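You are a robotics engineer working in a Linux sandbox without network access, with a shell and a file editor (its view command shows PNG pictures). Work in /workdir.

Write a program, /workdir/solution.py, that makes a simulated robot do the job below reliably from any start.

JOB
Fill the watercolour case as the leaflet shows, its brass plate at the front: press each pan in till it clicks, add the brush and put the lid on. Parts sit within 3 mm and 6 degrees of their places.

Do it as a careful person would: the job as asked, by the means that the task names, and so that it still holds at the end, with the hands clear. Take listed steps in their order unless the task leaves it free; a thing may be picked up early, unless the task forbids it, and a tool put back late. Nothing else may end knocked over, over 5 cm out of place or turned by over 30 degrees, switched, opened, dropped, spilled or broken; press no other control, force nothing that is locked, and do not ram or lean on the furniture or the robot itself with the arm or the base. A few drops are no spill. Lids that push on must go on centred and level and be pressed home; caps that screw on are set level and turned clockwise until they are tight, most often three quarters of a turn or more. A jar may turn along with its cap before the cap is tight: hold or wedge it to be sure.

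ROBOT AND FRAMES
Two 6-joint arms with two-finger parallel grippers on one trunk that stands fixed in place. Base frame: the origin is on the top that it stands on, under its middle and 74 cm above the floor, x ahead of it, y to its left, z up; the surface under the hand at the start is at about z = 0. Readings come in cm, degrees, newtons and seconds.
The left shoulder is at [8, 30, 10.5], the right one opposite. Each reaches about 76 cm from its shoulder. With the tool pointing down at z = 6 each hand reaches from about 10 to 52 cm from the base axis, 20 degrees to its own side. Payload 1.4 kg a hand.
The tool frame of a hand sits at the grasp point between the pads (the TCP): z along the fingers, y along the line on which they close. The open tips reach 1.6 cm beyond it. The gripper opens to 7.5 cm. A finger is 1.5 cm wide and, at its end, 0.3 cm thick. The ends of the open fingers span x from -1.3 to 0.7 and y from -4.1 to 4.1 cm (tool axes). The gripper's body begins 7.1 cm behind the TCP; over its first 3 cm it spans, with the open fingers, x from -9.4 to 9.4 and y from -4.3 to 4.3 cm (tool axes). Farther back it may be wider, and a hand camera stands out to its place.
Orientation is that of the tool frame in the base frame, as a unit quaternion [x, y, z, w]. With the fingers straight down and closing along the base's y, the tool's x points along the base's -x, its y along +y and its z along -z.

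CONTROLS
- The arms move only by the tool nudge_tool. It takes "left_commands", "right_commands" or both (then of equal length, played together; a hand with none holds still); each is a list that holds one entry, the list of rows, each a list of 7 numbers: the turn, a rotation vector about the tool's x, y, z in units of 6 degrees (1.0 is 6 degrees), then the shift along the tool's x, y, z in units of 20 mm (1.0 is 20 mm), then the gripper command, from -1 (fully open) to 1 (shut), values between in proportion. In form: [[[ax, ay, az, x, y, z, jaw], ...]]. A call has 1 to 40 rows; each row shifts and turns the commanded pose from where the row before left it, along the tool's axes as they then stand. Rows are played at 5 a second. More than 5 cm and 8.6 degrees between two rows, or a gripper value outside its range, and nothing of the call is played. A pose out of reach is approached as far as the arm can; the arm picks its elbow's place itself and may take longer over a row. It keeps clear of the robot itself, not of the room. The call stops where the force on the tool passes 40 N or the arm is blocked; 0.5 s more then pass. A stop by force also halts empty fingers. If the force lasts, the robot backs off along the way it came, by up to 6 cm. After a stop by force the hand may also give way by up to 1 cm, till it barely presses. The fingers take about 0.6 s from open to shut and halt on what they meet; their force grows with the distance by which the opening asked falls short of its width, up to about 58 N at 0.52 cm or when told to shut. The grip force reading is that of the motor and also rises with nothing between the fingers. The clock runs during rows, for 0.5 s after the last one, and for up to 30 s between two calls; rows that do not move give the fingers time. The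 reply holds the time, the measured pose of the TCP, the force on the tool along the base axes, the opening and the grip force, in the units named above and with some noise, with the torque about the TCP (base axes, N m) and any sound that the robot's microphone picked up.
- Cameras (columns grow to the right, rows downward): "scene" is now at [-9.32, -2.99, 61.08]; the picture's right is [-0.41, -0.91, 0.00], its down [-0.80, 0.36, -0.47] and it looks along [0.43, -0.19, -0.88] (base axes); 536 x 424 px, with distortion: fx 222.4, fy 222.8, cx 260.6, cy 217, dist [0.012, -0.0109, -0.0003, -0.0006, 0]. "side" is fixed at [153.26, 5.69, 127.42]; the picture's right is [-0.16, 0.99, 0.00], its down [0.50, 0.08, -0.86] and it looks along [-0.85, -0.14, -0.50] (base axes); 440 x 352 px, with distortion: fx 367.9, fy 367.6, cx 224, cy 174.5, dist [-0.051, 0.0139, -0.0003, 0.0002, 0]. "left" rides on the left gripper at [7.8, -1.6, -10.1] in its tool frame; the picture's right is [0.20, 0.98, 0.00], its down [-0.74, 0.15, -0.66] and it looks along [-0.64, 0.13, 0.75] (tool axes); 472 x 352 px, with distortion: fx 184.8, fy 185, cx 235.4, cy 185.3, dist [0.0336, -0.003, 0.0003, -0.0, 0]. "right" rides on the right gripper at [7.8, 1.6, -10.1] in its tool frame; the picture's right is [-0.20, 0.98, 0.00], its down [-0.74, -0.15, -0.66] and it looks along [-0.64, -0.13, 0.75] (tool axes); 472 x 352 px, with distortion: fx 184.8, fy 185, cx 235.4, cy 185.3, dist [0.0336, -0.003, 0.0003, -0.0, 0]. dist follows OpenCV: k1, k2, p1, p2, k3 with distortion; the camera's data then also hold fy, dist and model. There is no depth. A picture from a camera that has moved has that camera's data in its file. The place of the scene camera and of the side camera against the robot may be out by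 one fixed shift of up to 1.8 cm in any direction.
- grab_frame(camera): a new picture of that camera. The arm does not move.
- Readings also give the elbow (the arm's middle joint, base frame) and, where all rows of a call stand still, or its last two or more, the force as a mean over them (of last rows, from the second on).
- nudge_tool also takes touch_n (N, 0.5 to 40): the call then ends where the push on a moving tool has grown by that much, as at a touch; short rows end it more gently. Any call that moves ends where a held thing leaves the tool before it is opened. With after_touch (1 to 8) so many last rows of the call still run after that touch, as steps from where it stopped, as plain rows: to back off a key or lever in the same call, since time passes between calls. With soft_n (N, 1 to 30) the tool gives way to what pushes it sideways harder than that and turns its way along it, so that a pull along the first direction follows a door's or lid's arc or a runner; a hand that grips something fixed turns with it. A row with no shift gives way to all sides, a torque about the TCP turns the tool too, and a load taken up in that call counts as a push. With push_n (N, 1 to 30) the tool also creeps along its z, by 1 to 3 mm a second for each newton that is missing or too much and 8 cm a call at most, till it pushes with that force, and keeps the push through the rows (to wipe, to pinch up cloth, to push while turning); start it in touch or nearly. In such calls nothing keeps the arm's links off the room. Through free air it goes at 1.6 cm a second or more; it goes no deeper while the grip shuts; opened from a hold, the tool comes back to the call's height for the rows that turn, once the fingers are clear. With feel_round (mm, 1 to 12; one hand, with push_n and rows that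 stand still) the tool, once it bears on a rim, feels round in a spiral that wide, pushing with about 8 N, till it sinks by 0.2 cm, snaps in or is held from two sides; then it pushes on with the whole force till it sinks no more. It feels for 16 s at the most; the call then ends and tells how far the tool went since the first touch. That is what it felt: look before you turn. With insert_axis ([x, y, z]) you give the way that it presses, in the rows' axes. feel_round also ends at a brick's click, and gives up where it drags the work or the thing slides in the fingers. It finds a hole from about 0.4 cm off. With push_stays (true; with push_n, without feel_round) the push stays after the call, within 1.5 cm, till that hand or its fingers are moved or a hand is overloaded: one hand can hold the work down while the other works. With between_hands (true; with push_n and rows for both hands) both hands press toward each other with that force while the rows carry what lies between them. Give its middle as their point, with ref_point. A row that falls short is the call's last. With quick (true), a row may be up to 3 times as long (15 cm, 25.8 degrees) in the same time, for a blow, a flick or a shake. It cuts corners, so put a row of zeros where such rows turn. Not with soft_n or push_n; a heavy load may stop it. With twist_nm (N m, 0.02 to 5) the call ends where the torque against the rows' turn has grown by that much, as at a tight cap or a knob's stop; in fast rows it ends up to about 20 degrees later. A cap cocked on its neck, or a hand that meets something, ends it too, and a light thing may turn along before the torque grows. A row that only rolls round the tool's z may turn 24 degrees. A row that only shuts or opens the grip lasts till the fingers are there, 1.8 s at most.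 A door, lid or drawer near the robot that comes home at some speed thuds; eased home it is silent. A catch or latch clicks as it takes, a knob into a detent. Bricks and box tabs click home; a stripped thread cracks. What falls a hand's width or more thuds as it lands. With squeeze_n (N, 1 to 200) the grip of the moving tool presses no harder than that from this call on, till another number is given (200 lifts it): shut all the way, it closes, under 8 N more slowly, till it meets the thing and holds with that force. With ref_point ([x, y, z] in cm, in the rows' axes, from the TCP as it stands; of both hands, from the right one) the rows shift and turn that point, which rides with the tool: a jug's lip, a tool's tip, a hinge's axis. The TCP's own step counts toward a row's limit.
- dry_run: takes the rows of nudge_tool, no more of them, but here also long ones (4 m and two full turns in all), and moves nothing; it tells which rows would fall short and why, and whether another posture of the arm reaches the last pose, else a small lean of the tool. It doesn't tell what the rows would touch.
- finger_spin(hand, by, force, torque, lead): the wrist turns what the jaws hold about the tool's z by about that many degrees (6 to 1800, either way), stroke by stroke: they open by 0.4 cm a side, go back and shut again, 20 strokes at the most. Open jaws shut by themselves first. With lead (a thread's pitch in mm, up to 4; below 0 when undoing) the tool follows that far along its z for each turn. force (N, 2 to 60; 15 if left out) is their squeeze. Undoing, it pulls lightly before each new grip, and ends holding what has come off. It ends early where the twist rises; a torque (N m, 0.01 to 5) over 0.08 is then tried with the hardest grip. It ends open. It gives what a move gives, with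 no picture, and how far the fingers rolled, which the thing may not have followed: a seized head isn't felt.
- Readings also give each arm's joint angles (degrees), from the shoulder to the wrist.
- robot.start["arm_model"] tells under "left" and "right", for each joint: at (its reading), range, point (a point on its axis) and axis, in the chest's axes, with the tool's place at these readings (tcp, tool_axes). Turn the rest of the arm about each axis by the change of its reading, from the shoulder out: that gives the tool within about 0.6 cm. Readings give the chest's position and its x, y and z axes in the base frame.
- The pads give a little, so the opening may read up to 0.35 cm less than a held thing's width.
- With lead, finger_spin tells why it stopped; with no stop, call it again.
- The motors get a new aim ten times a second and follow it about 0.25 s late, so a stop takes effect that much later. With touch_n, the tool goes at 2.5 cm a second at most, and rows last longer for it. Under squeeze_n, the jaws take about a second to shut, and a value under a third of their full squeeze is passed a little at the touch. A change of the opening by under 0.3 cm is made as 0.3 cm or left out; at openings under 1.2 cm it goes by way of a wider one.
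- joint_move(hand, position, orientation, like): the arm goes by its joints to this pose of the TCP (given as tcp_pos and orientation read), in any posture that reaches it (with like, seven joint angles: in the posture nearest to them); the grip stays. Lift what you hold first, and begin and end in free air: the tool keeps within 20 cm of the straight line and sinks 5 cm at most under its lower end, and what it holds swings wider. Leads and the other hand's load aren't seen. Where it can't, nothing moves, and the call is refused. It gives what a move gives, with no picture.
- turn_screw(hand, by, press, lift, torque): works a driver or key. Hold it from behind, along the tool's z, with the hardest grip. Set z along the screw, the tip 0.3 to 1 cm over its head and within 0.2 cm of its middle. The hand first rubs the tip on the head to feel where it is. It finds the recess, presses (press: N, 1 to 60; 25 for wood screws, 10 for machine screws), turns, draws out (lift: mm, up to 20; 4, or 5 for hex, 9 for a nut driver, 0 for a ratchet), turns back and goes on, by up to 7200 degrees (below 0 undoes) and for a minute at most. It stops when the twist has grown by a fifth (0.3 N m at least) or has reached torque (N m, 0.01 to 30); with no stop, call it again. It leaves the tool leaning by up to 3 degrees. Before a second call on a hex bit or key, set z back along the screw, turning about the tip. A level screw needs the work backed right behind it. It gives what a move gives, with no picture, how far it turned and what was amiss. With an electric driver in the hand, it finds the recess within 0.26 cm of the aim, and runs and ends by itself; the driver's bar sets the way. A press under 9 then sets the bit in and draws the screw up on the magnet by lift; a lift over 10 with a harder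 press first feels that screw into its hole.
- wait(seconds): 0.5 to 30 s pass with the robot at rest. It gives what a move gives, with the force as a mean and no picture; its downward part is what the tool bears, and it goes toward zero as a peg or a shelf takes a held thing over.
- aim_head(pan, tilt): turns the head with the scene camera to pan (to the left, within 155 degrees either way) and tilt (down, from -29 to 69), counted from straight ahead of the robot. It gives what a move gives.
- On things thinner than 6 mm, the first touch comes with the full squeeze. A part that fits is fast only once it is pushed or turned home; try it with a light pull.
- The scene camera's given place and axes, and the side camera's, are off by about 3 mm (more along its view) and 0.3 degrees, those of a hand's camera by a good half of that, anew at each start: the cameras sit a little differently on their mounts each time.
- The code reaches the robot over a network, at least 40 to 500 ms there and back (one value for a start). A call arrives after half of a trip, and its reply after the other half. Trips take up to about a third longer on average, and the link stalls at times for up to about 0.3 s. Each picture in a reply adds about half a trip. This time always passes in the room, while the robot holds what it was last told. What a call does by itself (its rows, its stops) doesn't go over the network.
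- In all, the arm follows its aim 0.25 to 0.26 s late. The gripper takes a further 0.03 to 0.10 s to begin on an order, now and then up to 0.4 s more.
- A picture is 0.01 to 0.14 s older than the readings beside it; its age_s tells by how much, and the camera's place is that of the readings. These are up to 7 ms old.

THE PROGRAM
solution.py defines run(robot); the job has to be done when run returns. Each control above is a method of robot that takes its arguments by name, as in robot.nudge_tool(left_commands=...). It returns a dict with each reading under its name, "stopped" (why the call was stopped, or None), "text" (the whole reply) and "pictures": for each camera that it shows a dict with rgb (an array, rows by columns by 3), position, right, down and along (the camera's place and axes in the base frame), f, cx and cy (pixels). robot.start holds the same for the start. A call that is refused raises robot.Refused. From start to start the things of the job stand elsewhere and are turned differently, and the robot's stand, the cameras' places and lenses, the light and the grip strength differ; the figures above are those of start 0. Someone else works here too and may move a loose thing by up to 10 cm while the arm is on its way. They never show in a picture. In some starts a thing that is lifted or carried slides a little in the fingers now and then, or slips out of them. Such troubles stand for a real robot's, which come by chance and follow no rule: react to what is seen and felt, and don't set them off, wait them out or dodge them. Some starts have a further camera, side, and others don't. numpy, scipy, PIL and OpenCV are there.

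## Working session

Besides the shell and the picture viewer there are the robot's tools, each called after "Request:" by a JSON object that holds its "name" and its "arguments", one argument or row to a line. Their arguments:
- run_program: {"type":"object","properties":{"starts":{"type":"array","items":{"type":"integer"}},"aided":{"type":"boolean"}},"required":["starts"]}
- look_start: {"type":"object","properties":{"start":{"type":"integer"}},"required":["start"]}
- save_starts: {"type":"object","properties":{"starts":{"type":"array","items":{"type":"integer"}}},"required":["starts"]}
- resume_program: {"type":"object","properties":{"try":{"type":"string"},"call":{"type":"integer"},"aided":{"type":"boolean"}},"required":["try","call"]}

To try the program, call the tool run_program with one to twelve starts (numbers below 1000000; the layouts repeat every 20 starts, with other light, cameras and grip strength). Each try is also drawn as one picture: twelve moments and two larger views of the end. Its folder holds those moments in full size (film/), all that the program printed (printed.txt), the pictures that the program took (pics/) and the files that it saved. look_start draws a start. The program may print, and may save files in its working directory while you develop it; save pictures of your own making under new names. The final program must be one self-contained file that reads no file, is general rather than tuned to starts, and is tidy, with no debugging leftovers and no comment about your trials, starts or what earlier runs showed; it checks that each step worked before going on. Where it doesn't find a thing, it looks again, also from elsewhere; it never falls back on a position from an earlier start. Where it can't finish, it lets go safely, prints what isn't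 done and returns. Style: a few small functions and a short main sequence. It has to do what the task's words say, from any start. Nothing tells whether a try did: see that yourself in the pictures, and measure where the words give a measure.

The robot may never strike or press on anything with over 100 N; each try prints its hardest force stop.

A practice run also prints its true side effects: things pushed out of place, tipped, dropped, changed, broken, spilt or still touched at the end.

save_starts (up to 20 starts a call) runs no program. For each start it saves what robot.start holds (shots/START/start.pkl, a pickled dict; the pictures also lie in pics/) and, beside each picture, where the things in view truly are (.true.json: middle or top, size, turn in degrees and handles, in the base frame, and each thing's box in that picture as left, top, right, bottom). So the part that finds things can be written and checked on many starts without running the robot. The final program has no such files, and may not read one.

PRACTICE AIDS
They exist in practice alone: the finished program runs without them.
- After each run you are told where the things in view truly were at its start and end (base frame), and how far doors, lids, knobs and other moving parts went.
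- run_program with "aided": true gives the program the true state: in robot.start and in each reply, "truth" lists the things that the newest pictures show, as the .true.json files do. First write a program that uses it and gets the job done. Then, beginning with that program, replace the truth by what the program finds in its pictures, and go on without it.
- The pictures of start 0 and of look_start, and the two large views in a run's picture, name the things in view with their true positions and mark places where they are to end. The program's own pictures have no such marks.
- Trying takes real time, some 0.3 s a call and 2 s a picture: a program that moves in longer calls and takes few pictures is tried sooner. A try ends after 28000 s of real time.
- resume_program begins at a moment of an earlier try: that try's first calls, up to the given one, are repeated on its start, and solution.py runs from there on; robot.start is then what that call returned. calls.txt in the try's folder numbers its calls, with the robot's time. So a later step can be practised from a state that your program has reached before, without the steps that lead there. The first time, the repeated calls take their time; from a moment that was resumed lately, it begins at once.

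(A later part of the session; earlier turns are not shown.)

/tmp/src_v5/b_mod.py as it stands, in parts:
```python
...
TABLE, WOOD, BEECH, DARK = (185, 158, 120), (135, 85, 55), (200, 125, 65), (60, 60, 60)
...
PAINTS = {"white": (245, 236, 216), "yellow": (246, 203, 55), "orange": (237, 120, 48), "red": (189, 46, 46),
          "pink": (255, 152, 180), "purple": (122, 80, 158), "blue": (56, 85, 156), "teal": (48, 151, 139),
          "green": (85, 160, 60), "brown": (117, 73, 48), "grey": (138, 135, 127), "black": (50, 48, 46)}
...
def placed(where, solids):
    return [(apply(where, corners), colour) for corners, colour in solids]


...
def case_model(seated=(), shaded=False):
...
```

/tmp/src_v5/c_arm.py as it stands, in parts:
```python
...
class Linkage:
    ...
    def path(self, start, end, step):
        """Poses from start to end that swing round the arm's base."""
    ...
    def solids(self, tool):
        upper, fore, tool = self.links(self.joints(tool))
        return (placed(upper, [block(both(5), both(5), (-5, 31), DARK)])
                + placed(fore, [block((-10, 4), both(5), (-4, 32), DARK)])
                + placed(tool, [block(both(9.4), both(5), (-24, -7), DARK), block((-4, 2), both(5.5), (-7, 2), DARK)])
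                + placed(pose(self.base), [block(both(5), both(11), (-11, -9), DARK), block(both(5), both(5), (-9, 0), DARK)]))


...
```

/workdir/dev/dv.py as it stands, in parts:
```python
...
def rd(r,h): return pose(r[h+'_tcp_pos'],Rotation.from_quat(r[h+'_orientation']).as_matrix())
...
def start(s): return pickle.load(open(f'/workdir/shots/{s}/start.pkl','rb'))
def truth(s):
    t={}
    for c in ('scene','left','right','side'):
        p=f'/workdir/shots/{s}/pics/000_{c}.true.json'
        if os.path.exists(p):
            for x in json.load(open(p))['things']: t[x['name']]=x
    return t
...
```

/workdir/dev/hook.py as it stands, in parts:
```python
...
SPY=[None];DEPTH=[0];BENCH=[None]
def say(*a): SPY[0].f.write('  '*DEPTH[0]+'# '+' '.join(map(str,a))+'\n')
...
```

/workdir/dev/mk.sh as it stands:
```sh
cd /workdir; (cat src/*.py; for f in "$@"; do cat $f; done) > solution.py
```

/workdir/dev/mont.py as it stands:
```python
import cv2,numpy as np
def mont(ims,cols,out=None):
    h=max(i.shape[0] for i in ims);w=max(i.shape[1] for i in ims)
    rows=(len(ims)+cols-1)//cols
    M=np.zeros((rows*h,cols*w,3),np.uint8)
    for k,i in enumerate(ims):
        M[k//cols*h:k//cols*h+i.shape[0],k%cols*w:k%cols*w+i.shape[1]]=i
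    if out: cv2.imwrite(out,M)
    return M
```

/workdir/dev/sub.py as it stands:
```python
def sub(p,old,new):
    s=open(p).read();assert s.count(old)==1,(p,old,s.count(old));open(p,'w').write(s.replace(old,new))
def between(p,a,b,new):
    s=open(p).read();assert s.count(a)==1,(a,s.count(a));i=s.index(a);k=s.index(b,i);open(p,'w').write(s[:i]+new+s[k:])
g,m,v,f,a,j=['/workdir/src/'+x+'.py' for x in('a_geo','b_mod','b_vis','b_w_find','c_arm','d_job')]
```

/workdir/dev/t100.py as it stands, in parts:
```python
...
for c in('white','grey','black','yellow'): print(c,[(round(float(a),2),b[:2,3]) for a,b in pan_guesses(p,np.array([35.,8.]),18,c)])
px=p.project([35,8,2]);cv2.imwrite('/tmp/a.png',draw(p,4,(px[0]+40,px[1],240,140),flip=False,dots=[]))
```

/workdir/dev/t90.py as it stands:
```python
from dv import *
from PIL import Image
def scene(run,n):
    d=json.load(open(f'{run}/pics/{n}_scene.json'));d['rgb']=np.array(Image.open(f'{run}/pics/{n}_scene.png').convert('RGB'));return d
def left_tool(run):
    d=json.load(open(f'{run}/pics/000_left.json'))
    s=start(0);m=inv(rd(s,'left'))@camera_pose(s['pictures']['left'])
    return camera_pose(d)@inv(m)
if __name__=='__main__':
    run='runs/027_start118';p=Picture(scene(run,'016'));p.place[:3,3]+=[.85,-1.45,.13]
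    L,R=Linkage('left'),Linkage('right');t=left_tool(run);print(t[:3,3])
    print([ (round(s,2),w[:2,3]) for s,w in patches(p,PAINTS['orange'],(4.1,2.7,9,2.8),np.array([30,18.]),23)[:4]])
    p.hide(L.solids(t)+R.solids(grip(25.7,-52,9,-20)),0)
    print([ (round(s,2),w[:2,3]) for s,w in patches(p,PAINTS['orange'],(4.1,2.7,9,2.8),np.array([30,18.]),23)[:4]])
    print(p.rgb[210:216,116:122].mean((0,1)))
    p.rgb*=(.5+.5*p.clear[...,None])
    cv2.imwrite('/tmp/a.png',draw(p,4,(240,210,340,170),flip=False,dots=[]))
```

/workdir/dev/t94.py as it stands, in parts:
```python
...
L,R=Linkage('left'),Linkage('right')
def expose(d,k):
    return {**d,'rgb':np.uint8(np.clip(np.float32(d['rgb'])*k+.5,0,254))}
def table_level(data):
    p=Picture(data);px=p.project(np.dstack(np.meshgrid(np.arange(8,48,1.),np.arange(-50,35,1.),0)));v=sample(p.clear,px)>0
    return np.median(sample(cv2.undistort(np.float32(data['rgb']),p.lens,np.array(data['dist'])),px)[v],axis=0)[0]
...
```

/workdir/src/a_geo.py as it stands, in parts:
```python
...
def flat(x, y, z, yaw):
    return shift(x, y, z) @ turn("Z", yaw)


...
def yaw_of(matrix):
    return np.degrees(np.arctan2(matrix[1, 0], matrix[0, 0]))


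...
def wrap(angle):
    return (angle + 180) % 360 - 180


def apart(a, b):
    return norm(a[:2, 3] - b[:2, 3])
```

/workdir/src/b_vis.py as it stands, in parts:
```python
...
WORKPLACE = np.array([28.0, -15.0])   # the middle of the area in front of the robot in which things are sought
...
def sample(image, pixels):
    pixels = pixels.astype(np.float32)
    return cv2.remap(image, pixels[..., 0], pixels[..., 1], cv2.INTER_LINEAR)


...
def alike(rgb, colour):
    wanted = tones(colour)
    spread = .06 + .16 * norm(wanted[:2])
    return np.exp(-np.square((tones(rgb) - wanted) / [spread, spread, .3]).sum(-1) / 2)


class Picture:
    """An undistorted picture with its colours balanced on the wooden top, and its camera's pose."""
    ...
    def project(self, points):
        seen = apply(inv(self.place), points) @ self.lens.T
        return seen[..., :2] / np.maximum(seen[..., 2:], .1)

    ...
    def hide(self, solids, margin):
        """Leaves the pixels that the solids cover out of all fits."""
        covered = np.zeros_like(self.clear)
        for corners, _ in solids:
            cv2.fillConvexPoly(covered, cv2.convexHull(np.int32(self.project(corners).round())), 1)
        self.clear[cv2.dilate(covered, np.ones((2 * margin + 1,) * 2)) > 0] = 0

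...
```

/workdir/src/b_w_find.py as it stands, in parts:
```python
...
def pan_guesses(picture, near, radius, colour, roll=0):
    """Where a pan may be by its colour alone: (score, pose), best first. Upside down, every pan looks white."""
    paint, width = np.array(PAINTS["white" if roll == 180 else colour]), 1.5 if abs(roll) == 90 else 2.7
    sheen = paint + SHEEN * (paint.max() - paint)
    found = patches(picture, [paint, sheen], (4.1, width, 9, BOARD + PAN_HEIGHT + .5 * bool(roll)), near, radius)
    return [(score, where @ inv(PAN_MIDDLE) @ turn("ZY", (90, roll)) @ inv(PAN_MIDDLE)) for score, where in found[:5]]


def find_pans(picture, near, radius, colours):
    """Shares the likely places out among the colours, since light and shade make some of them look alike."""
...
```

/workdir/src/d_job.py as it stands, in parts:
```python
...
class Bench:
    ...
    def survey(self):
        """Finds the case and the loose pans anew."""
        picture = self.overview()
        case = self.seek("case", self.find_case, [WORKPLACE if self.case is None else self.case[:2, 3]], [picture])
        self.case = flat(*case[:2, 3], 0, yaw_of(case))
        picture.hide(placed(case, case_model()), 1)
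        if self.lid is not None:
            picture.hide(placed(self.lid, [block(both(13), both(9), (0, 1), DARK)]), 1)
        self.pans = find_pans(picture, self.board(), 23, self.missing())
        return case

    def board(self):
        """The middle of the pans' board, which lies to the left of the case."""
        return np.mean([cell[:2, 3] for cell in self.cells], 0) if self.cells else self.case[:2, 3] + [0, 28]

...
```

```bash
cd /workdir && python3 - <<'E'
import sys;sys.path.insert(0,'dev')
from sub import *
between(v,'        gain = self.balance()','    def project(self','''        self.ceiling = np.full(3, 254.)   # anything brighter is overexposed and looks like this
        self.balance(WORKPLACE, 45)

    def grid(self):
        return np.dstack(np.meshgrid(*(np.arange(2., size, 4) for size in self.clear.shape[::-1])))

    def balance(self, centre, radius):
        """Gives the top its usual colour in this area, where it is among the brightest things."""
        rays = self.rays(self.grid())
        ground = self.place[:2, 3] + rays[..., :2] * self.place[2, 3] / np.maximum(-rays[..., 2:], .01)
        colours = sample(self.rgb, self.grid())[norm(ground - centre, axis=2) < radius]
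        if len(colours) > 50:
            gain = TABLE[0] / np.quantile(colours[:, 0], .8)
            for _ in range(3):
                wooden = alike(colours * gain, TABLE)
                gain = TABLE / np.median(colours[wooden >= np.quantile(wooden, .75)], axis=0)
            self.rgb *= gain
            self.ceiling *= gain

''')
E
cat > dev/t96.py <<'E'
from t94 import *
import dv
S=sorted(map(int,os.listdir('shots')))
for arg in sys.argv[1:]:
    level_,rad=map(float,arg.split(','));bad=[];low=[];mar=[]
    for s in S:
        st=start(s);d=st['pictures']['scene'];t=truth(s)
        if level_: d=expose(d,level_/table_level(d))
        p=Picture(d);p.hide(L.solids(rd(st,'left')),0);c=t['watercolour case'];case=flat(*c['centre'][:2],0,c['yaw'])
        p.hide(placed(case,case_model()),3);near=case[:2,3]+[0,28]
        if rad: p.balance(near,rad)
        got={c:pan_guesses(p,near,23,c) for c in PAINTS}
        pg=dv.pan_guesses;dv.pan_guesses=lambda p,n,r,c:got[c];pans=find_pans(p,near,23,list(PAINTS));dv.pan_guesses=pg
        for k in PAINTS:
            x=t[k+' watercolour pan']
            if k not in pans: bad.append((s,k,'none'))
            elif norm(pans[k][:2,3]-x['centre'][:2])>3: bad.append((s,k,'WRONG'))
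            else:
                if abs(wrap(2*(yaw_of(pans[k])-x['yaw']))/2)>25: bad.append((s,k,'yaw'))
                sc=float([a for a,b in got[k] if b is pans[k]][0]);low.append((round(sc,2),s,k));mar.append((round(sc-max([a for a,b in got[k] if apart(b,pans[k])>2.5],default=0),2),s,k))
    fm=lambda L:' '.join(':'.join(map(str,b)) for b in L)
    print(arg,len(bad),fm(bad[:12]),'| low',fm(sorted(low)[:5]),'| margin',fm(sorted(mar)[:8]),flush=True)
E
export OMP_NUM_THREADS=1 OPENBLAS_NUM_THREADS=1
timeout 570 python3 dev/t96.py 0,0 0,15 > /tmp/o1.txt & timeout 570 python3 dev/t96.py 245,0 245,15 > /tmp/o2.txt; wait; cat /tmp/o1.txt /tmp/o2.txt
```

```text
0,0 0  | low 0.43:110:black 0.43:203:brown 0.43:203:yellow 0.45:213:brown 0.48:219:teal | margin 0.05:203:grey 0.1:203:brown 0.17:34:black 0.17:213:brown 0.19:213:black 0.2:221:black 0.21:21:brown 0.21:201:black
0,15 0  | low 0.34:203:yellow 0.46:110:black 0.48:118:orange 0.48:226:brown 0.49:21:brown | margin 0.19:18:brown 0.19:216:black 0.2:21:brown 0.21:34:black 0.21:118:brown 0.22:213:black 0.22:221:black 0.23:218:brown
245,0 1 203:yellow:none | low 0.37:16:orange 0.39:17:pink 0.45:110:black 0.45:219:black 0.46:219:brown | margin 0.11:253:grey 0.14:219:brown 0.16:210:grey 0.17:22:grey 0.17:24:grey 0.17:216:black 0.17:219:grey 0.18:17:grey
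245,15 1 203:yellow:none | low 0.28:16:orange 0.37:18:orange 0.42:226:brown 0.43:17:pink 0.47:35:black | margin 0.1:253:grey 0.14:17:grey 0.15:16:orange 0.15:216:black 0.16:22:grey 0.16:255:grey 0.17:24:grey 0.18:18:brown
```

```bash
cd /workdir && python3 - <<'E'
import sys;sys.path.insert(0,'dev')
from sub import *
sub(j,'''        self.pans = find_pans(picture''','''        picture.balance(self.board(), 15)
        self.pans = find_pans(picture''')
E
python3 - <<'E'
import sys;sys.path.insert(0,'/workdir/dev')
from t94 import *
tab={}
for s,lv in ((203,0),(212,240),(200,240),(215,240),(206,240),(213,62),(217,62),(219,62)):
    st=start(s);tab[tuple(st['right_tcp_pos'])+tuple(st['left_tcp_pos'])]={c:round(float(lv/table_level(st['pictures'][c])),2) if lv else 1 for c in('scene','left','right')}
print(tab)
open('/workdir/dev/expo.py','w').write('''
EXPO=%r
_picinit=Picture.__init__
def picinit(self,data):
    st=SPY[0].start;k=EXPO.get(tuple(st['right_tcp_pos'])+tuple(st['left_tcp_pos']))
    cam='scene' if data['rgb'].shape[1]>500 else 'left' if data['position'][1]>0 and BENCH[0] is not None and norm(BENCH[0].left.reading[:3,3]-data['position'])<15 else 'right'
    if not hasattr(SPY[0],'_told') or SPY[0].n==0 and cam=='left': SPY[0].__dict__['_told']=1;say('exposure',k)
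    rgb=np.float32(data['rgb'])*k[cam]
    if k[cam]<1: rgb+=np.random.default_rng(0).normal(0,1.2,rgb.shape)
    _picinit(self,{**data,'rgb':np.uint8(np.clip(rgb+.5,0,254))})
Picture.__init__=picinit
'''%tab)
E
sh dev/mk.sh dev/hook.py dev/expo.py
```

```text
{(39.73, -29.59, 11.88, 39.57, 29.51, 11.27): {'scene': 1, 'left': 1, 'right': 1}, (39.87, -29.48, 11.91, 38.84, 22.04, 11.77): {'scene': 1.32, 'left': 1.47, 'right': 1.41}, (39.68, -29.59, 11.89, 39.65, 29.52, 11.19): {'scene': 1.58, 'left': 1.69, 'right': 1.4}, (39.79, -29.48, 11.96, 39.84, 29.5, 11.25): {'scene': 1.24, 'left': 1.4, 'right': 1.18}, (39.73, -29.61, 11.95, 39.62, 29.54, 11.28): {'scene': 1.73, 'left': 1.37, 'right': 1.69}, (39.67, -29.51, 11.9, 39.58, 29.53, 11.24): {'scene': 0.44, 'left': 0.44, 'right': 0.36}, (39.69, -29.5, 11.88, 38.71, 22.12, 12.6): {'scene': 0.41, 'left': 0.42, 'right': 0.37}, (39.64, -29.56, 12.01, 39.58, 29.5, 11.33): {'scene': 0.4, 'left': 0.36, 'right': 0.38}}
```

Request:
{"name": "run_program", "arguments": {
  "starts": [203,212,200,215,206,213,217,219],
  "aided": true
}}

```text
start 203: the program ran to its end; ended at 840 s after 505 calls; force stops 0; side effects: none; picture: runs/032_start203/film.png
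truly, at the start (base frame, cm): watercolour case middle [36.3, -19.5, 1.9], turned -99.0 degrees; round watercolour brush middle [33.4, -60.5, 2.2], turned -82.0 degrees; clear case lid middle [31.8, -48.0, 2.7], turned 8.0 degrees; teal watercolour pan middle [27.0, 17.5, 1.9], turned -90.0 degrees; red watercolour pan middle [27.0, 11.5, 1.9], turned -90.0 degrees; black watercolour pan middle [27.0, 5.5, 1.9], turned -90.0 degrees; yellow watercolour pan middle [27.0, -0.5, 1.9], turned -90.0 degrees; brown watercolour pan middle [35.5, 17.5, 1.9], turned -90.0 degrees; blue watercolour pan middle [35.5, 11.5, 1.9], turned -90.0 degrees; white watercolour pan middle [35.5, 5.5, 1.9], turned -90.0 degrees; purple watercolour pan middle [35.5, -0.5, 1.9], turned -90.0 degrees; orange watercolour pan middle [44.0, 17.5, 1.9], turned -90.0 degrees; grey watercolour pan middle [44.0, 11.5, 1.9], turned -90.0 degrees; green watercolour pan middle [44.0, 5.5, 1.9], turned -90.0 degrees; pink watercolour pan middle [42.6, -1.1, 1.9], turned -91.0 degrees; watercolour case leaflet middle [61.6, -20.8, 13.3], turned -88.0 degrees
truly, at the end (base frame, cm): watercolour case middle [36.7, -19.8, 1.9], turned -102.0 degrees; round watercolour brush middle [36.8, -19.8, 2.7], turned 168.0 degrees; clear case lid middle [36.8, -19.9, 5.0], turned 78.0 degrees; teal watercolour pan middle [34.3, -13.4, 2.2], turned -102.0 degrees; red watercolour pan middle [40.1, -22.5, 2.2], turned -102.0 degrees; black watercolour pan middle [31.0, -28.2, 2.2], turned -103.0 degrees; yellow watercolour pan middle [41.7, -15.0, 2.2], turned -102.0 degrees; brown watercolour pan middle [32.6, -20.8, 2.2], turned -102.0 degrees; blue watercolour pan middle [35.1, -9.7, 2.2], turned -103.0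 degrees; white watercolour pan middle [42.5, -11.3, 2.2], turned -102.0 degrees; purple watercolour pan middle [38.4, -29.9, 2.2], turned -103.0 degrees; orange watercolour pan middle [40.9, -18.8, 2.2], turned -102.0 degrees; grey watercolour pan middle [31.8, -24.5, 2.2], turned -103.0 degrees; green watercolour pan middle [33.5, -17.1, 2.2], turned -103.0 degrees; pink watercolour pan middle [39.2, -26.2, 2.2], turned -103.0 degrees; lid rest board middle [32.1, -50.7, 1.1], turned -82.0 degrees
Mishap: the fingers did not close on it.
Mishap: the fingers did not close on it.
Done: the pans are clicked in, the brush is in and the lid is on.

start 212: the program ran to its end; ended at 842 s after 538 calls; force stops 0; side effects: none; picture: runs/032_start212/film.png
truly, at the start (base frame, cm): watercolour case middle [28.8, -27.9, 1.9], turned 10.0 degrees; round watercolour brush middle [35.3, -67.1, 2.2], turned -83.0 degrees; clear case lid middle [33.7, -54.6, 2.7], turned 7.0 degrees; teal watercolour pan middle [24.9, 11.3, 1.9], turned -87.0 degrees; red watercolour pan middle [26.8, 5.2, 1.9], turned 25.0 degrees; black watercolour pan middle [25.5, -0.7, 1.9], turned -87.0 degrees; yellow watercolour pan middle [25.9, -6.7, 1.9], turned -87.0 degrees; brown watercolour pan middle [33.4, 11.7, 1.9], turned -87.0 degrees; blue watercolour pan middle [33.7, 5.8, 1.9], turned -87.0 degrees; white watercolour pan middle [34.0, -0.2, 1.9], turned -87.0 degrees; purple watercolour pan middle [34.4, -6.2, 1.9], turned -87.0 degrees; orange watercolour pan middle [42.3, 13.9, 1.9], turned -96.0 degrees; grey watercolour pan middle [42.2, 6.2, 1.9], turned -87.0 degrees; green watercolour pan middle [42.5, 0.2, 1.9], turned -87.0 degrees; pink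 watercolour pan middle [42.8, -5.8, 1.9], turned -87.0 degrees; watercolour case leaflet middle [61.7, -23.5, 13.3], turned -88.0 degrees
truly, at the end (base frame, cm): watercolour case middle [30.3, -27.3, 1.9], turned -91.0 degrees; round watercolour brush middle [30.4, -27.3, 2.7], turned 180.0 degrees; clear case lid middle [30.4, -27.4, 5.0], turned 89.0 degrees; teal watercolour pan middle [26.6, -21.5, 2.2], turned -91.0 degrees; red watercolour pan middle [34.1, -29.2, 2.2], turned 90.0 degrees; black watercolour pan middle [26.5, -36.7, 2.2], turned -91.0 degrees; yellow watercolour pan middle [34.2, -21.6, 2.2], turned -91.0 degrees; brown watercolour pan middle [26.5, -29.1, 2.2], turned -90.0 degrees; blue watercolour pan middle [26.7, -17.7, 2.2], turned -91.0 degrees; white watercolour pan middle [34.3, -17.8, 2.2], turned -91.0 degrees; purple watercolour pan middle [34.1, -36.8, 2.2], turned -91.0 degrees; orange watercolour pan middle [34.2, -25.4, 2.2], turned -90.0 degrees; grey watercolour pan middle [26.5, -32.9, 2.2], turned -91.0 degrees; green watercolour pan middle [26.6, -25.3, 2.2], turned -91.0 degrees; pink watercolour pan middle [34.1, -33.0, 2.2], turned -91.0 degrees; lid rest board middle [34.1, -57.4, 1.1], turned -83.0 degrees
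Mishap: the case was moved.
Mishap: the right hand fell short.
Done: the pans are clicked in, the brush is in and the lid is on.

start 200: the program ran to its end; ended at 863 s after 497 calls; force stops 0; side effects: none; picture: runs/032_start200/film.png
truly, at the start (base frame, cm): watercolour case middle [27.8, -17.2, 1.9], turned -4.0 degrees; round watercolour brush middle [34.2, -57.7, 2.2], turned -75.0 degrees; clear case lid middle [30.9, -45.4, 2.7], turned 15.0 degrees; teal watercolour pan middle [25.8, 21.2, 1.9], turned -89.0 degrees; red watercolour pan middle [25.8, 15.2, 1.9], turned -89.0 degrees; black watercolour pan middle [25.9, 9.2, 1.9], turned -89.0 degrees; yellow watercolour pan middle [26.0, 3.2, 1.9], turned -89.0 degrees; brown watercolour pan middle [34.3, 21.3, 1.9], turned -89.0 degrees; blue watercolour pan middle [35.8, 15.6, 1.9], turned -112.0 degrees; white watercolour pan middle [34.4, 9.3, 1.9], turned -89.0 degrees; purple watercolour pan middle [34.5, 3.3, 1.9], turned -89.0 degrees; orange watercolour pan middle [42.8, 21.4, 1.9], turned -89.0 degrees; grey watercolour pan middle [42.8, 15.4, 1.9], turned -89.0 degrees; green watercolour pan middle [42.9, 9.4, 1.9], turned -89.0 degrees; pink watercolour pan middle [43.0, 3.4, 1.9], turned -89.0 degrees; paint pan board middle [34.4, 12.3, 0.5], turned -89.0 degrees
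truly, at the end (base frame, cm): watercolour case middle [28.8, -17.7, 1.9], turned -92.0 degrees; round watercolour brush middle [29.0, -17.7, 2.7], turned 178.0 degrees; clear case lid middle [29.0, -17.7, 5.0], turned 88.0 degrees; teal watercolour pan middle [25.3, -11.8, 2.2], turned -92.0 degrees; red watercolour pan middle [32.6, -19.7, 2.2], turned -92.0 degrees; black watercolour pan middle [24.8, -27.0, 2.2], turned -92.0 degrees; yellow watercolour pan middle [32.9, -12.1, 2.2], turned -92.0 degrees; brown watercolour pan middle [25.0, -19.4, 2.2], turned -92.0 degrees; blue watercolour pan middle [25.5, -8.0, 2.2], turned -92.0 degrees; white watercolour pan middle [33.1, -8.3, 2.2], turned -92.0 degrees; purple watercolour pan middle [32.4, -27.3, 2.2], turned -92.0 degrees; orange watercolour pan middle [32.8, -15.9, 2.2], turned -92.0 degrees; grey watercolour pan middle [24.9, -23.2, 2.2], turned -92.0 degrees; green watercolour pan middle [25.2, -15.6, 2.2], turned -92.0 degrees; pink watercolour pan middle [32.5, -23.5, 2.2], turned -93.0 degrees; lid rest board middle [31.6, -48.1, 1.1], turned -75.0 degrees
Done: the pans are clicked in, the brush is in and the lid is on.

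start 215: the program ran to its end; ended at 761 s after 503 calls; force stops 0; side effects: none; picture: runs/032_start215/film.png
truly, at the start (base frame, cm): watercolour case middle [30.0, -19.2, 1.9], turned -158.0 degrees; round watercolour brush middle [29.8, -58.9, 2.2], turned -105.0 degrees; clear case lid middle [33.0, -46.6, 2.7], turned -15.0 degrees; teal watercolour pan middle [25.1, 16.3, 1.9], turned -89.0 degrees; red watercolour pan middle [25.2, 10.3, 1.9], turned -89.0 degrees; black watercolour pan middle [25.4, 4.3, 1.9], turned -89.0 degrees; yellow watercolour pan middle [25.5, -1.7, 1.9], turned -89.0 degrees; brown watercolour pan middle [32.7, 18.5, 1.9], turned 155.0 degrees; blue watercolour pan middle [33.7, 10.5, 1.9], turned -89.0 degrees; white watercolour pan middle [33.9, 4.5, 1.9], turned -89.0 degrees; purple watercolour pan middle [34.0, -1.5, 1.9], turned -89.0 degrees; orange watercolour pan middle [42.1, 16.7, 1.9], turned -89.0 degrees; grey watercolour pan middle [42.2, 10.7, 1.9], turned -89.0 degrees; green watercolour pan middle [42.4, 4.7, 1.9], turned -89.0 degrees; pink watercolour pan middle [42.5, -1.3, 1.9], turned -89.0 degrees; watercolour case leaflet middle [60.7, -17.5, 13.3], turned -91.0 degrees
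truly, at the end (base frame, cm): watercolour case middle [28.8, -19.8, 1.9], turned -91.0 degrees; round watercolour brush middle [29.8, -58.9, 2.2], turned -105.0 degrees; clear case lid middle [33.0, -46.6, 2.7], turned -15.0 degrees; teal watercolour pan middle [25.2, -14.1, 2.2], turned -91.0 degrees; red watercolour pan middle [32.7, -21.8, 2.2], turned -91.0 degrees; black watercolour pan middle [24.9, -29.3, 2.2], turned -91.0 degrees; yellow watercolour pan middle [32.8, -14.2, 2.2], turned -91.0 degrees; brown watercolour pan middle [32.7, 18.5, 1.9], turned 155.0 degrees; blue watercolour pan middle [25.3, -10.3, 2.2], turned -91.0 degrees; white watercolour pan middle [32.9, -10.4, 2.2], turned -91.0 degrees; purple watercolour pan middle [32.5, -29.4, 2.2], turned -91.0 degrees; orange watercolour pan middle [32.7, -18.0, 2.2], turned -91.0 degrees; grey watercolour pan middle [25.0, -25.5, 2.2], turned -91.0 degrees; green watercolour pan middle [25.1, -17.9, 2.2], turned -91.0 degrees; pink watercolour pan middle [32.6, -25.6, 2.2], turned -91.0 degrees; lid rest board middle [32.3, -49.4, 1.1], turned -105.0 degrees
Mishap: the right hand did not get to its place.
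Mishap: the right hand did not get to its place.
Mishap: the fingers did not close on it.
Mishap: the fingers did not close on it.
Mishap: the fingers did not close on it.
Mishap: the fingers did not close on it.
Mishap: the fingers did not close on it.
Mishap: the fingers did not close on it.
Not done: the brown pan, the brush, the lid, because the fingers did not close on it.

start 206: the program ran to its end; ended at 845 s after 465 calls; force stops 0; side effects: none; picture: runs/032_start206/film.png
truly, at the start (base frame, cm): watercolour case middle [30.0, -18.3, 1.9], turned -90.0 degrees; round watercolour brush middle [25.5, -56.0, 2.2], turned -95.0 degrees; clear case lid middle [26.7, -43.4, 2.7], turned -5.0 degrees; teal watercolour pan middle [21.4, 19.5, 1.9], turned -91.0 degrees; red watercolour pan middle [21.2, 13.5, 1.9], turned -91.0 degrees; black watercolour pan middle [21.1, 7.5, 1.9], turned -91.0 degrees; yellow watercolour pan middle [20.9, 1.5, 1.9], turned -91.0 degrees; brown watercolour pan middle [28.9, 20.2, 1.9], turned 0.0 degrees; blue watercolour pan middle [29.7, 13.3, 1.9], turned -91.0 degrees; white watercolour pan middle [29.6, 7.3, 1.9], turned -91.0 degrees; purple watercolour pan middle [29.4, 1.3, 1.9], turned -91.0 degrees; orange watercolour pan middle [38.4, 19.1, 1.9], turned -91.0 degrees; grey watercolour pan middle [39.4, 12.4, 1.9], turned 98.0 degrees; green watercolour pan middle [38.1, 7.1, 1.9], turned -91.0 degrees; pink watercolour pan middle [37.9, 1.1, 1.9], turned -91.0 degrees; watercolour case leaflet middle [56.9, -15.6, 13.3], turned -90.0 degrees
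truly, at the end (base frame, cm): watercolour case middle [30.0, -18.3, 1.9], turned -90.0 degrees; round watercolour brush middle [30.1, -18.3, 2.7], turned 180.0 degrees; clear case lid middle [30.2, -18.4, 5.0], turned 90.0 degrees; teal watercolour pan middle [26.3, -12.6, 2.2], turned -90.0 degrees; red watercolour pan middle [33.9, -20.2, 2.2], turned -91.0 degrees; black watercolour pan middle [26.3, -27.8, 2.2], turned -90.0 degrees; yellow watercolour pan middle [33.9, -12.6, 2.2], turned -90.0 degrees; brown watercolour pan middle [26.3, -20.2, 2.2], turned -90.0 degrees; blue watercolour pan middle [26.3, -8.8, 2.2], turned -90.0 degrees; white watercolour pan middle [33.9, -8.8, 2.2], turned -90.0 degrees; purple watercolour pan middle [33.9, -27.8, 2.2], turned -90.0 degrees; orange watercolour pan middle [33.9, -16.4, 2.2], turned -90.0 degrees; grey watercolour pan middle [26.3, -24.0, 2.2], turned 90.0 degrees; green watercolour pan middle [26.3, -16.4, 2.2], turned -90.0 degrees; pink watercolour pan middle [33.9, -24.0, 2.2], turned -90.0 degrees; lid rest board middle [26.5, -46.1, 1.1], turned -95.0 degrees
Done: the pans are clicked in, the brush is in and the lid is on.

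start 213: the program ran to its end; ended at 828 s after 479 calls; force stops 0; side effects: none; picture: runs/032_start213/film.png
truly, at the start (base frame, cm): watercolour case middle [27.5, -20.3, 1.9], turned -164.0 degrees; round watercolour brush middle [33.9, -57.1, 2.2], turned -90.0 degrees; clear case lid middle [33.8, -44.4, 2.7], turned 0.0 degrees; teal watercolour pan middle [27.0, 19.0, 1.9], turned -90.0 degrees; red watercolour pan middle [28.3, 12.8, 1.9], turned 66.0 degrees; black watercolour pan middle [26.9, 7.0, 1.9], turned -90.0 degrees; yellow watercolour pan middle [26.9, 1.0, 1.9], turned -90.0 degrees; brown watercolour pan middle [35.5, 19.0, 1.9], turned -90.0 degrees; blue watercolour pan middle [35.4, 13.0, 1.9], turned -90.0 degrees; white watercolour pan middle [35.4, 7.0, 1.9], turned -90.0 degrees; purple watercolour pan middle [35.4, 1.0, 1.9], turned -90.0 degrees; orange watercolour pan middle [44.0, 18.9, 1.9], turned -90.0 degrees; grey watercolour pan middle [43.9, 12.9, 1.9], turned -90.0 degrees; green watercolour pan middle [43.9, 6.9, 1.9], turned -90.0 degrees; pink watercolour pan middle [42.3, 1.7, 1.9], turned 7.0 degrees; watercolour case leaflet middle [59.6, -25.8, 13.3], turned -91.0 degrees
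truly, at the end (base frame, cm): watercolour case middle [26.6, -18.7, 1.9], turned -91.0 degrees; round watercolour brush middle [26.6, -18.6, 2.7], turned 179.0 degrees; clear case lid middle [26.7, -18.8, 5.0], turned 89.0 degrees; teal watercolour pan middle [22.9, -13.0, 2.2], turned -91.0 degrees; red watercolour pan middle [30.4, -20.7, 2.2], turned 89.0 degrees; black watercolour pan middle [22.7, -28.2, 2.2], turned -91.0 degrees; yellow watercolour pan middle [30.5, -13.1, 2.2], turned -91.0 degrees; brown watercolour pan middle [22.8, -20.6, 2.2], turned -91.0 degrees; blue watercolour pan middle [23.0, -9.2, 2.2], turned -91.0 degrees; white watercolour pan middle [30.6, -9.3, 2.2], turned -91.0 degrees; purple watercolour pan middle [30.3, -28.3, 2.2], turned -91.0 degrees; orange watercolour pan middle [30.5, -16.9, 2.2], turned -91.0 degrees; grey watercolour pan middle [22.8, -24.4, 2.2], turned -91.0 degrees; green watercolour pan middle [22.9, -16.8, 2.2], turned -91.0 degrees; pink watercolour pan middle [30.4, -24.5, 2.2], turned 89.0 degrees; lid rest board middle [33.8, -47.2, 1.1], turned -90.0 degrees
Done: the pans are clicked in, the brush is in and the lid is on.

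start 217: the program ran to its end; ended at 840 s after 476 calls; force stops 0; side effects: none; picture: runs/032_start217/film.png
truly, at the start (base frame, cm): watercolour case middle [29.4, -26.9, 1.9], turned 178.0 degrees; round watercolour brush middle [31.0, -62.7, 2.2], turned -101.0 degrees; clear case lid middle [33.5, -50.3, 2.7], turned -11.0 degrees; teal watercolour pan middle [25.6, 13.1, 1.9], turned -90.0 degrees; red watercolour pan middle [25.7, 7.1, 1.9], turned -90.0 degrees; black watercolour pan middle [25.7, 1.1, 1.9], turned -90.0 degrees; yellow watercolour pan middle [26.9, -6.0, 1.9], turned 51.0 degrees; brown watercolour pan middle [34.1, 13.1, 1.9], turned -90.0 degrees; blue watercolour pan middle [34.2, 7.1, 1.9], turned -90.0 degrees; white watercolour pan middle [34.2, 1.1, 1.9], turned -90.0 degrees; purple watercolour pan middle [35.6, -4.6, 1.9], turned 94.0 degrees; orange watercolour pan middle [40.8, 14.5, 1.9], turned -96.0 degrees; grey watercolour pan middle [42.7, 7.2, 1.9], turned -90.0 degrees; green watercolour pan middle [42.7, 1.2, 1.9], turned -90.0 degrees; pink watercolour pan middle [42.7, -4.8, 1.9], turned -90.0 degrees; paint pan board middle [34.2, 4.1, 0.5], turned -90.0 degrees
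truly, at the end (base frame, cm): watercolour case middle [28.2, -23.9, 1.9], turned -89.0 degrees; round watercolour brush middle [28.3, -23.9, 2.7], turned -179.0 degrees; clear case lid middle [28.4, -24.0, 5.0], turned 91.0 degrees; teal watercolour pan middle [24.4, -18.3, 2.2], turned -89.0 degrees; red watercolour pan middle [32.1, -25.7, 2.2], turned -89.0 degrees; black watercolour pan middle [24.6, -33.4, 2.2], turned -89.0 degrees; yellow watercolour pan middle [32.0, -18.1, 2.2], turned 91.0 degrees; brown watercolour pan middle [24.5, -25.9, 2.2], turned -89.0 degrees; blue watercolour pan middle [24.3, -14.5, 2.2], turned -89.0 degrees; white watercolour pan middle [31.9, -14.3, 2.2], turned -89.0 degrees; purple watercolour pan middle [32.2, -33.3, 2.2], turned 91.0 degrees; orange watercolour pan middle [32.0, -21.9, 2.2], turned -89.0 degrees; grey watercolour pan middle [24.6, -29.7, 2.2], turned -89.0 degrees; green watercolour pan middle [24.4, -22.1, 2.2], turned -89.0 degrees; pink watercolour pan middle [32.2, -29.5, 2.2], turned -89.0 degrees; lid rest board middle [32.9, -53.0, 1.1], turned -101.0 degrees
Mishap: the right hand did not get to its place.
Done: the pans are clicked in, the brush is in and the lid is on.

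start 219: the program ran to its end; ended at 790 s after 518 calls; force stops 0; side effects: none; picture: runs/032_start219/film.png
truly, at the start (base frame, cm): watercolour case middle [33.4, -20.2, 1.9], turned -79.0 degrees; round watercolour brush middle [29.2, -58.9, 2.2], turned -94.0 degrees; clear case lid middle [30.1, -46.3, 2.7], turned -4.0 degrees; teal watercolour pan middle [21.9, 20.6, 1.9], turned 71.0 degrees; red watercolour pan middle [24.6, 13.1, 1.9], turned -83.0 degrees; black watercolour pan middle [25.4, 7.1, 1.9], turned -83.0 degrees; yellow watercolour pan middle [26.1, 1.2, 1.9], turned -83.0 degrees; brown watercolour pan middle [32.4, 20.1, 1.9], turned -83.0 degrees; blue watercolour pan middle [33.1, 14.1, 1.9], turned -83.0 degrees; white watercolour pan middle [33.8, 8.2, 1.9], turned -83.0 degrees; purple watercolour pan middle [34.5, 2.2, 1.9], turned -83.0 degrees; orange watercolour pan middle [39.9, 22.1, 1.9], turned 84.0 degrees; grey watercolour pan middle [41.5, 15.1, 1.9], turned -83.0 degrees; green watercolour pan middle [42.2, 9.2, 1.9], turned -83.0 degrees; pink watercolour pan middle [43.0, 3.2, 1.9], turned -83.0 degrees; paint pan board middle [33.4, 11.1, 0.5], turned -83.0 degrees
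truly, at the end (base frame, cm): watercolour case middle [33.4, -20.2, 1.9], turned -79.0 degrees; round watercolour brush middle [33.4, -20.2, 2.7], turned -169.0 degrees; clear case lid middle [33.5, -20.3, 5.0], turned 101.0 degrees; teal watercolour pan middle [28.7, -15.3, 2.2], turned 100.0 degrees; red watercolour pan middle [37.5, -21.4, 2.2], turned -80.0 degrees; black watercolour pan middle [31.5, -30.2, 2.2], turned -80.0 degrees; yellow watercolour pan middle [36.1, -13.9, 2.2], turned -80.0 degrees; brown watercolour pan middle [30.1, -22.8, 2.2], turned -79.0 degrees; blue watercolour pan middle [28.0, -11.6, 2.2], turned -79.0 degrees; white watercolour pan middle [35.4, -10.2, 2.2], turned -80.0 degrees; purple watercolour pan middle [38.9, -28.8, 2.2], turned -79.0 degrees; orange watercolour pan middle [36.8, -17.6, 2.2], turned 101.0 degrees; grey watercolour pan middle [30.8, -26.5, 2.2], turned -79.0 degrees; green watercolour pan middle [29.4, -19.0, 2.2], turned -79.0 degrees; pink watercolour pan middle [38.2, -25.1, 2.2], turned -80.0 degrees; lid rest board middle [29.9, -49.1, 1.1], turned -94.0 degrees
Done: the pans are clicked in, the brush is in and the lid is on.
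```

```bash
cd /workdir && awk '/> add_pan.*brown/{p=1} p' runs/032_start215/trace.txt | grep -v "miss\|fit 4 q0.[0-3]" | cut -c1-130 | head -34; for s in 203 212 217; do echo == $s; grep -B9 -m1 -E "TROUBLE.*(close|short|get to)" runs/032_start$s/trace.txt | cut -c1-170; done
```

```text
# > add_pan 364 brown
365 t541.1 right n19  p[26.26, -52.41, 10.88] F[-1.6, 1.8, -0.5] g5.4 
  # find_case [28.85 -19.85 -0.89 | -91.0 t1.9]
  # > take_pan 366 brown [-0.17 0.00 2.69 | 180.0 t174.0]
    # > approach_pan 366 brown [-0.17 0.00 2.69 | 180.0 t174.0]
367 t546.7 right n19  p[24.06, -5.66, 7.29] F[0.6, 2.4, 0.6] g5.8 
      # look 368 right [23.86 -6.01 7.20 | -90.2 t174.5] off [-0.1   0.84 -0.72  1.73 -0.36 -0.14]
      # fit 4 q0.42 [24.69 -6.56 0.81 | 90.8 t0.7] d [-0.62 -0.35  0.8  -0.67 -0.94 -0.09]
      # fit 4 q0.49 [21.74 -6.84 1.04 | 90.7 t2.9] d [-0.82  2.75 -9.23 -0.27  0.05  0.14]
      # fit 4 q0.49 [24.90 -6.56 0.78 | 90.4 t1.6] d [-1.16  1.06  0.45  0.01 -0.16 -0.12]
369 t548.3 right n4  p[22.07, -6.72, 6.36] F[3.1, 2.2, 0.8] g5.8 
      # look 370 right [21.84 -7.04 6.26 | -89.4 t173.9] off [-0.1   0.84 -0.72  1.73 -0.36 -0.14]
      # fit 4 q0.46 [21.85 -6.94 1.02 | 90.7 t0.3] d [-0.34  0.05 -0.05 -0.1  -0.1  -0.03]
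371 t549.7 right n3  p[22.13, -6.86, 5.69] F[-1.6, 1.8, 7.3] g5.78 
      # look 372 right [21.87 -7.20 5.62 | -89.6 t173.9] off [-0.1   0.84 -0.72  1.73 -0.36 -0.14]
      # fit 4 q0.51 [21.92 -7.11 0.96 | 90.1 t0.3] d [-0.32  0.07 -0.59 -0.18 -0.07 -0.06]
373 t551.0 right n3  p[22.13, -6.85, 5.66] F[-1.4, 2.9, 10.9] g5.78 
    # < approach_pan [21.92 -7.11 0.96 | 90.1 t0.0]
374 t552.5 right n4  p[22.07, -6.84, 5.56] F[-4.1, 1.0, 22.4] g5.75 
    # TROUBLE take_pan the right hand did not get to its place
  # TROUBLE add_pan the right hand did not get to its place
  # truth add_pan brown w ([32.7, 18.5, 1.9], 155.0, 0) rel (array([-38.36,   3.23,   1.9 ]), -114.0, 0)
# > let_go 374
# > add_pan 374 brown
375 t554.0 right n5  p[22.17, -6.99, 5.94] F[-1.7, -2.8, -1.4] g5.8 
376 t555.5 right n4  p[22.27, -6.9, 7.57] F[-1.5, -1.2, -2.1] g5.8 
377 t559.9 right n19  p[26.38, -52.18, 10.75] F[-2.5, 3.1, -1.7] g5.8 
  # find_case [28.85 -19.84 -0.88 | -90.9 t1.9]
  # > take_pan 378 brown [-0.17 0.00 2.69 | 180.0 t174.0]
    # > approach_pan 378 brown [-0.17 0.00 2.69 | 180.0 t174.0]
379 t565.4 right n19  p[23.82, -5.83, 7.27] F[1.6, 1.4, 1.9] g5.8 
      # look 380 right [23.61 -6.15 7.17 | -90.2 t174.4] off [-0.1   0.84 -0.72  1.73 -0.36 -0.14]
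      # fit 4 q0.42 [24.34 -6.64 0.87 | 91.7 t0.2] d [ 0.23  0.02  1.68 -0.74 -0.93 -0.03]
      # fit 4 q0.51 [21.74 -6.68 0.80 | 90.2 t2.8] d [-1.44  2.36 -9.82 -0.11  0.02 -0.1 ]
== 203
    # look 455 right [30.34 -46.77 10.52 | 143.3 t178.7] off [ 0.46  0.61 -1.19  0.22  0.28 -2.52]
    # fit 12 q0.51 [30.15 -46.82 3.17 | -171.8 t1.2] d [ 0.1  -0.09 -0.1   0.08 -0.03 -0.05]
456 t760.8 right n4  p[29.88, -46.42, 8.8] F[1.9, -2.1, 0.6] g5.0 
    # miss [0.01 0.08 0.18]
    # look 457 right [30.22 -46.71 8.95 | 143.1 t178.9] off [ 0.46  0.61 -1.19  0.22  0.28 -2.52]
    # fit 12 q0.50 [30.18 -46.85 2.98 | -171.9 t1.2] d [-0.04 -0.03 -0.06 -0.02  0.03 -0.19]
458 t763.2 right n6  p[29.87, -46.37, 5.71] F[0.0, -0.8, 1.8] g5.0 
    # miss [-0.    0.15 -0.02]
459 t764.6 right n1 {'squeeze_n': 50} p[29.81, -46.4, 5.56] F[-0.1, -0.5, -1.0] g0.0 
    # TROUBLE take_lid the fingers did not close on it
== 212
258 t410.6 right n6  p[34.29, -32.87, 8.13] F[-0.5, 0.6, -1.3] g5.38 
  # miss [-0.01  0.05 -0.07]
# truth add_pan pink w ([34.1, -33.0, 2.2], -91.0, 0) rel (array([5.63, 3.9 , 2.2 ]), 0.0, 0)
# > add_pan 258 teal
259 t415.1 right n19  p[26.83, -52.92, 10.8] F[-1.7, 2.0, -1.3] g5.38 
  # find_case [29.38 -26.99 0.12 | -90.6 t0.7]
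  # > take_pan 260 teal [-0.17 0.00 2.69 | 180.0 t174.0]
    # > approach_pan 260 teal [-0.17 0.00 2.69 | 180.0 t174.0]
261 t422.3 right n30  p[29.88, 8.24, 8.6] F[1.3, 0.6, 1.0] g5.78 ['right hand out of reach, approached as far as the arm can: row 25 (row 25: the arm would meet the other
      # TROUBLE approach_pan the right hand fell short
== 217
      # miss [ 0.94 -0.96  2.75]
150 t271.8 right n6  p[26.66, 6.14, 7.96] F[-1.3, -4.1, -1.1] g5.8 ['right hand out of reach, approached as far as the arm can: row 1 (row 1: the arm would meet the other
      # miss [ 0.94 -0.95  2.75]
151 t273.0 right n6  p[26.66, 6.14, 7.96] F[-2.3, -4.1, -1.1] g5.8 ['right hand out of reach, approached as far as the arm can: row 1 (row 1: the arm would meet the other
      # miss [ 0.94 -0.95  2.75]
152 t274.0 right n6  p[26.66, 6.15, 7.96] F[-1.5, -3.2, -1.3] g5.8 ['right hand out of reach, approached as far as the arm can: row 1 (row 1: the arm would meet the other
      # miss [ 0.94 -0.94  2.75]
153 t275.1 right n6  p[26.66, 6.15, 7.96] F[-1.2, -3.8, -1.2] g5.8 ['right hand out of reach, approached as far as the arm can: row 1 (row 1: the arm would meet the other
      # miss [ 0.94 -0.94  2.75]
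      # TROUBLE approach_pan the right hand did not get to its place
```

```bash
cd /workdir && python3 - <<'E'
import sys;sys.path.insert(0,'dev')
from dv import *
print([(s,start(s)['left_tcp_pos'],start(s)['right_tcp_pos']) for s in range(20) if abs(start(s)['left_tcp_pos'][1]-29.5)>1 or abs(start(s)['right_tcp_pos'][1]+29.5)>1])
ims=[]
for s,c in ((212,'scene'),(217,'scene'),(212,'side'),(217,'side')):
    im=cv2.imread(f'shots/{s}/pics/000_{c}.png')
    if im is not None: im=cv2.resize(im,(536,424));cv2.putText(im,f'{s} {c}',(5,20),0,.7,(0,255,255),2);ims.append(im)
mont(ims,2,'/tmp/a.png')
E
awk '/> add_lid/{p=1} p' runs/032_start203/trace.txt | grep -E "find_lid|fit 12|TROUBLE" | cut -c1-90 | head -14; grep -m2 find_lid runs/032_start203/trace.txt
```

```text
[(1, [38.77, 22.11, 12.48], [39.84, -29.5, 12.65]), (8, [38.77, 22.08, 12.76], [39.78, -29.59, 11.93]), (12, [38.83, 22.05, 11.76], [39.89, -29.46, 11.93]), (14, [38.76, 22.12, 12.91], [39.71, -29.53, 11.94]), (17, [38.73, 22.11, 12.61], [39.68, -29.49, 11.87])]
    # find_lid [30.24 -46.84 3.21 | -171.7 t1.1]
    # fit 12 q0.51 [30.15 -46.82 3.17 | -171.8 t1.2] d [ 0.1  -0.09 -0.1   0.08 -0.03 -0.0
    # fit 12 q0.50 [30.18 -46.85 2.98 | -171.9 t1.2] d [-0.04 -0.03 -0.06 -0.02  0.03 -0.1
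    # TROUBLE take_lid the fingers did not close on it
  # TROUBLE add_lid the fingers did not close on it
    # find_lid [33.75 -32.28 1.14 | -171.6 t0.2]
    # fit 12 q0.48 [33.76 -32.31 0.89 | -171.3 t0.7] d [ 0.67 -0.3   0.3  -0.    0.02 -0.2
    # fit 12 q0.39 [33.74 -32.15 0.96 | -171.7 t1.3] d [ 0.4  -0.59 -0.36 -0.01 -0.16  0.0
    # TROUBLE take_lid the fingers did not close on it
  # TROUBLE add_lid the fingers did not close on it
    # find_lid [32.30 -48.05 1.17 | -171.8 t1.0]
    # fit 12 q0.92 [32.13 -48.34 1.09 | -171.9 t1.2] d [ 0.06 -0.1  -0.13  0.21  0.25 -0.0
    # fit 12 q0.90 [32.16 -48.30 1.08 | -171.9 t1.0] d [-0.05  0.1   0.02 -0.03 -0.03 -0.0
    # fit 12 q0.68 [36.78 -19.44 7.62 | -101.8 t2.7] d [-0.11  0.12  0.45  0.03  0.01  0.0
  # find_lid [31.74 -47.75 1.13 | -174.4 t1.3]
    # find_lid [30.24 -46.84 3.21 | -171.7 t1.1]
```

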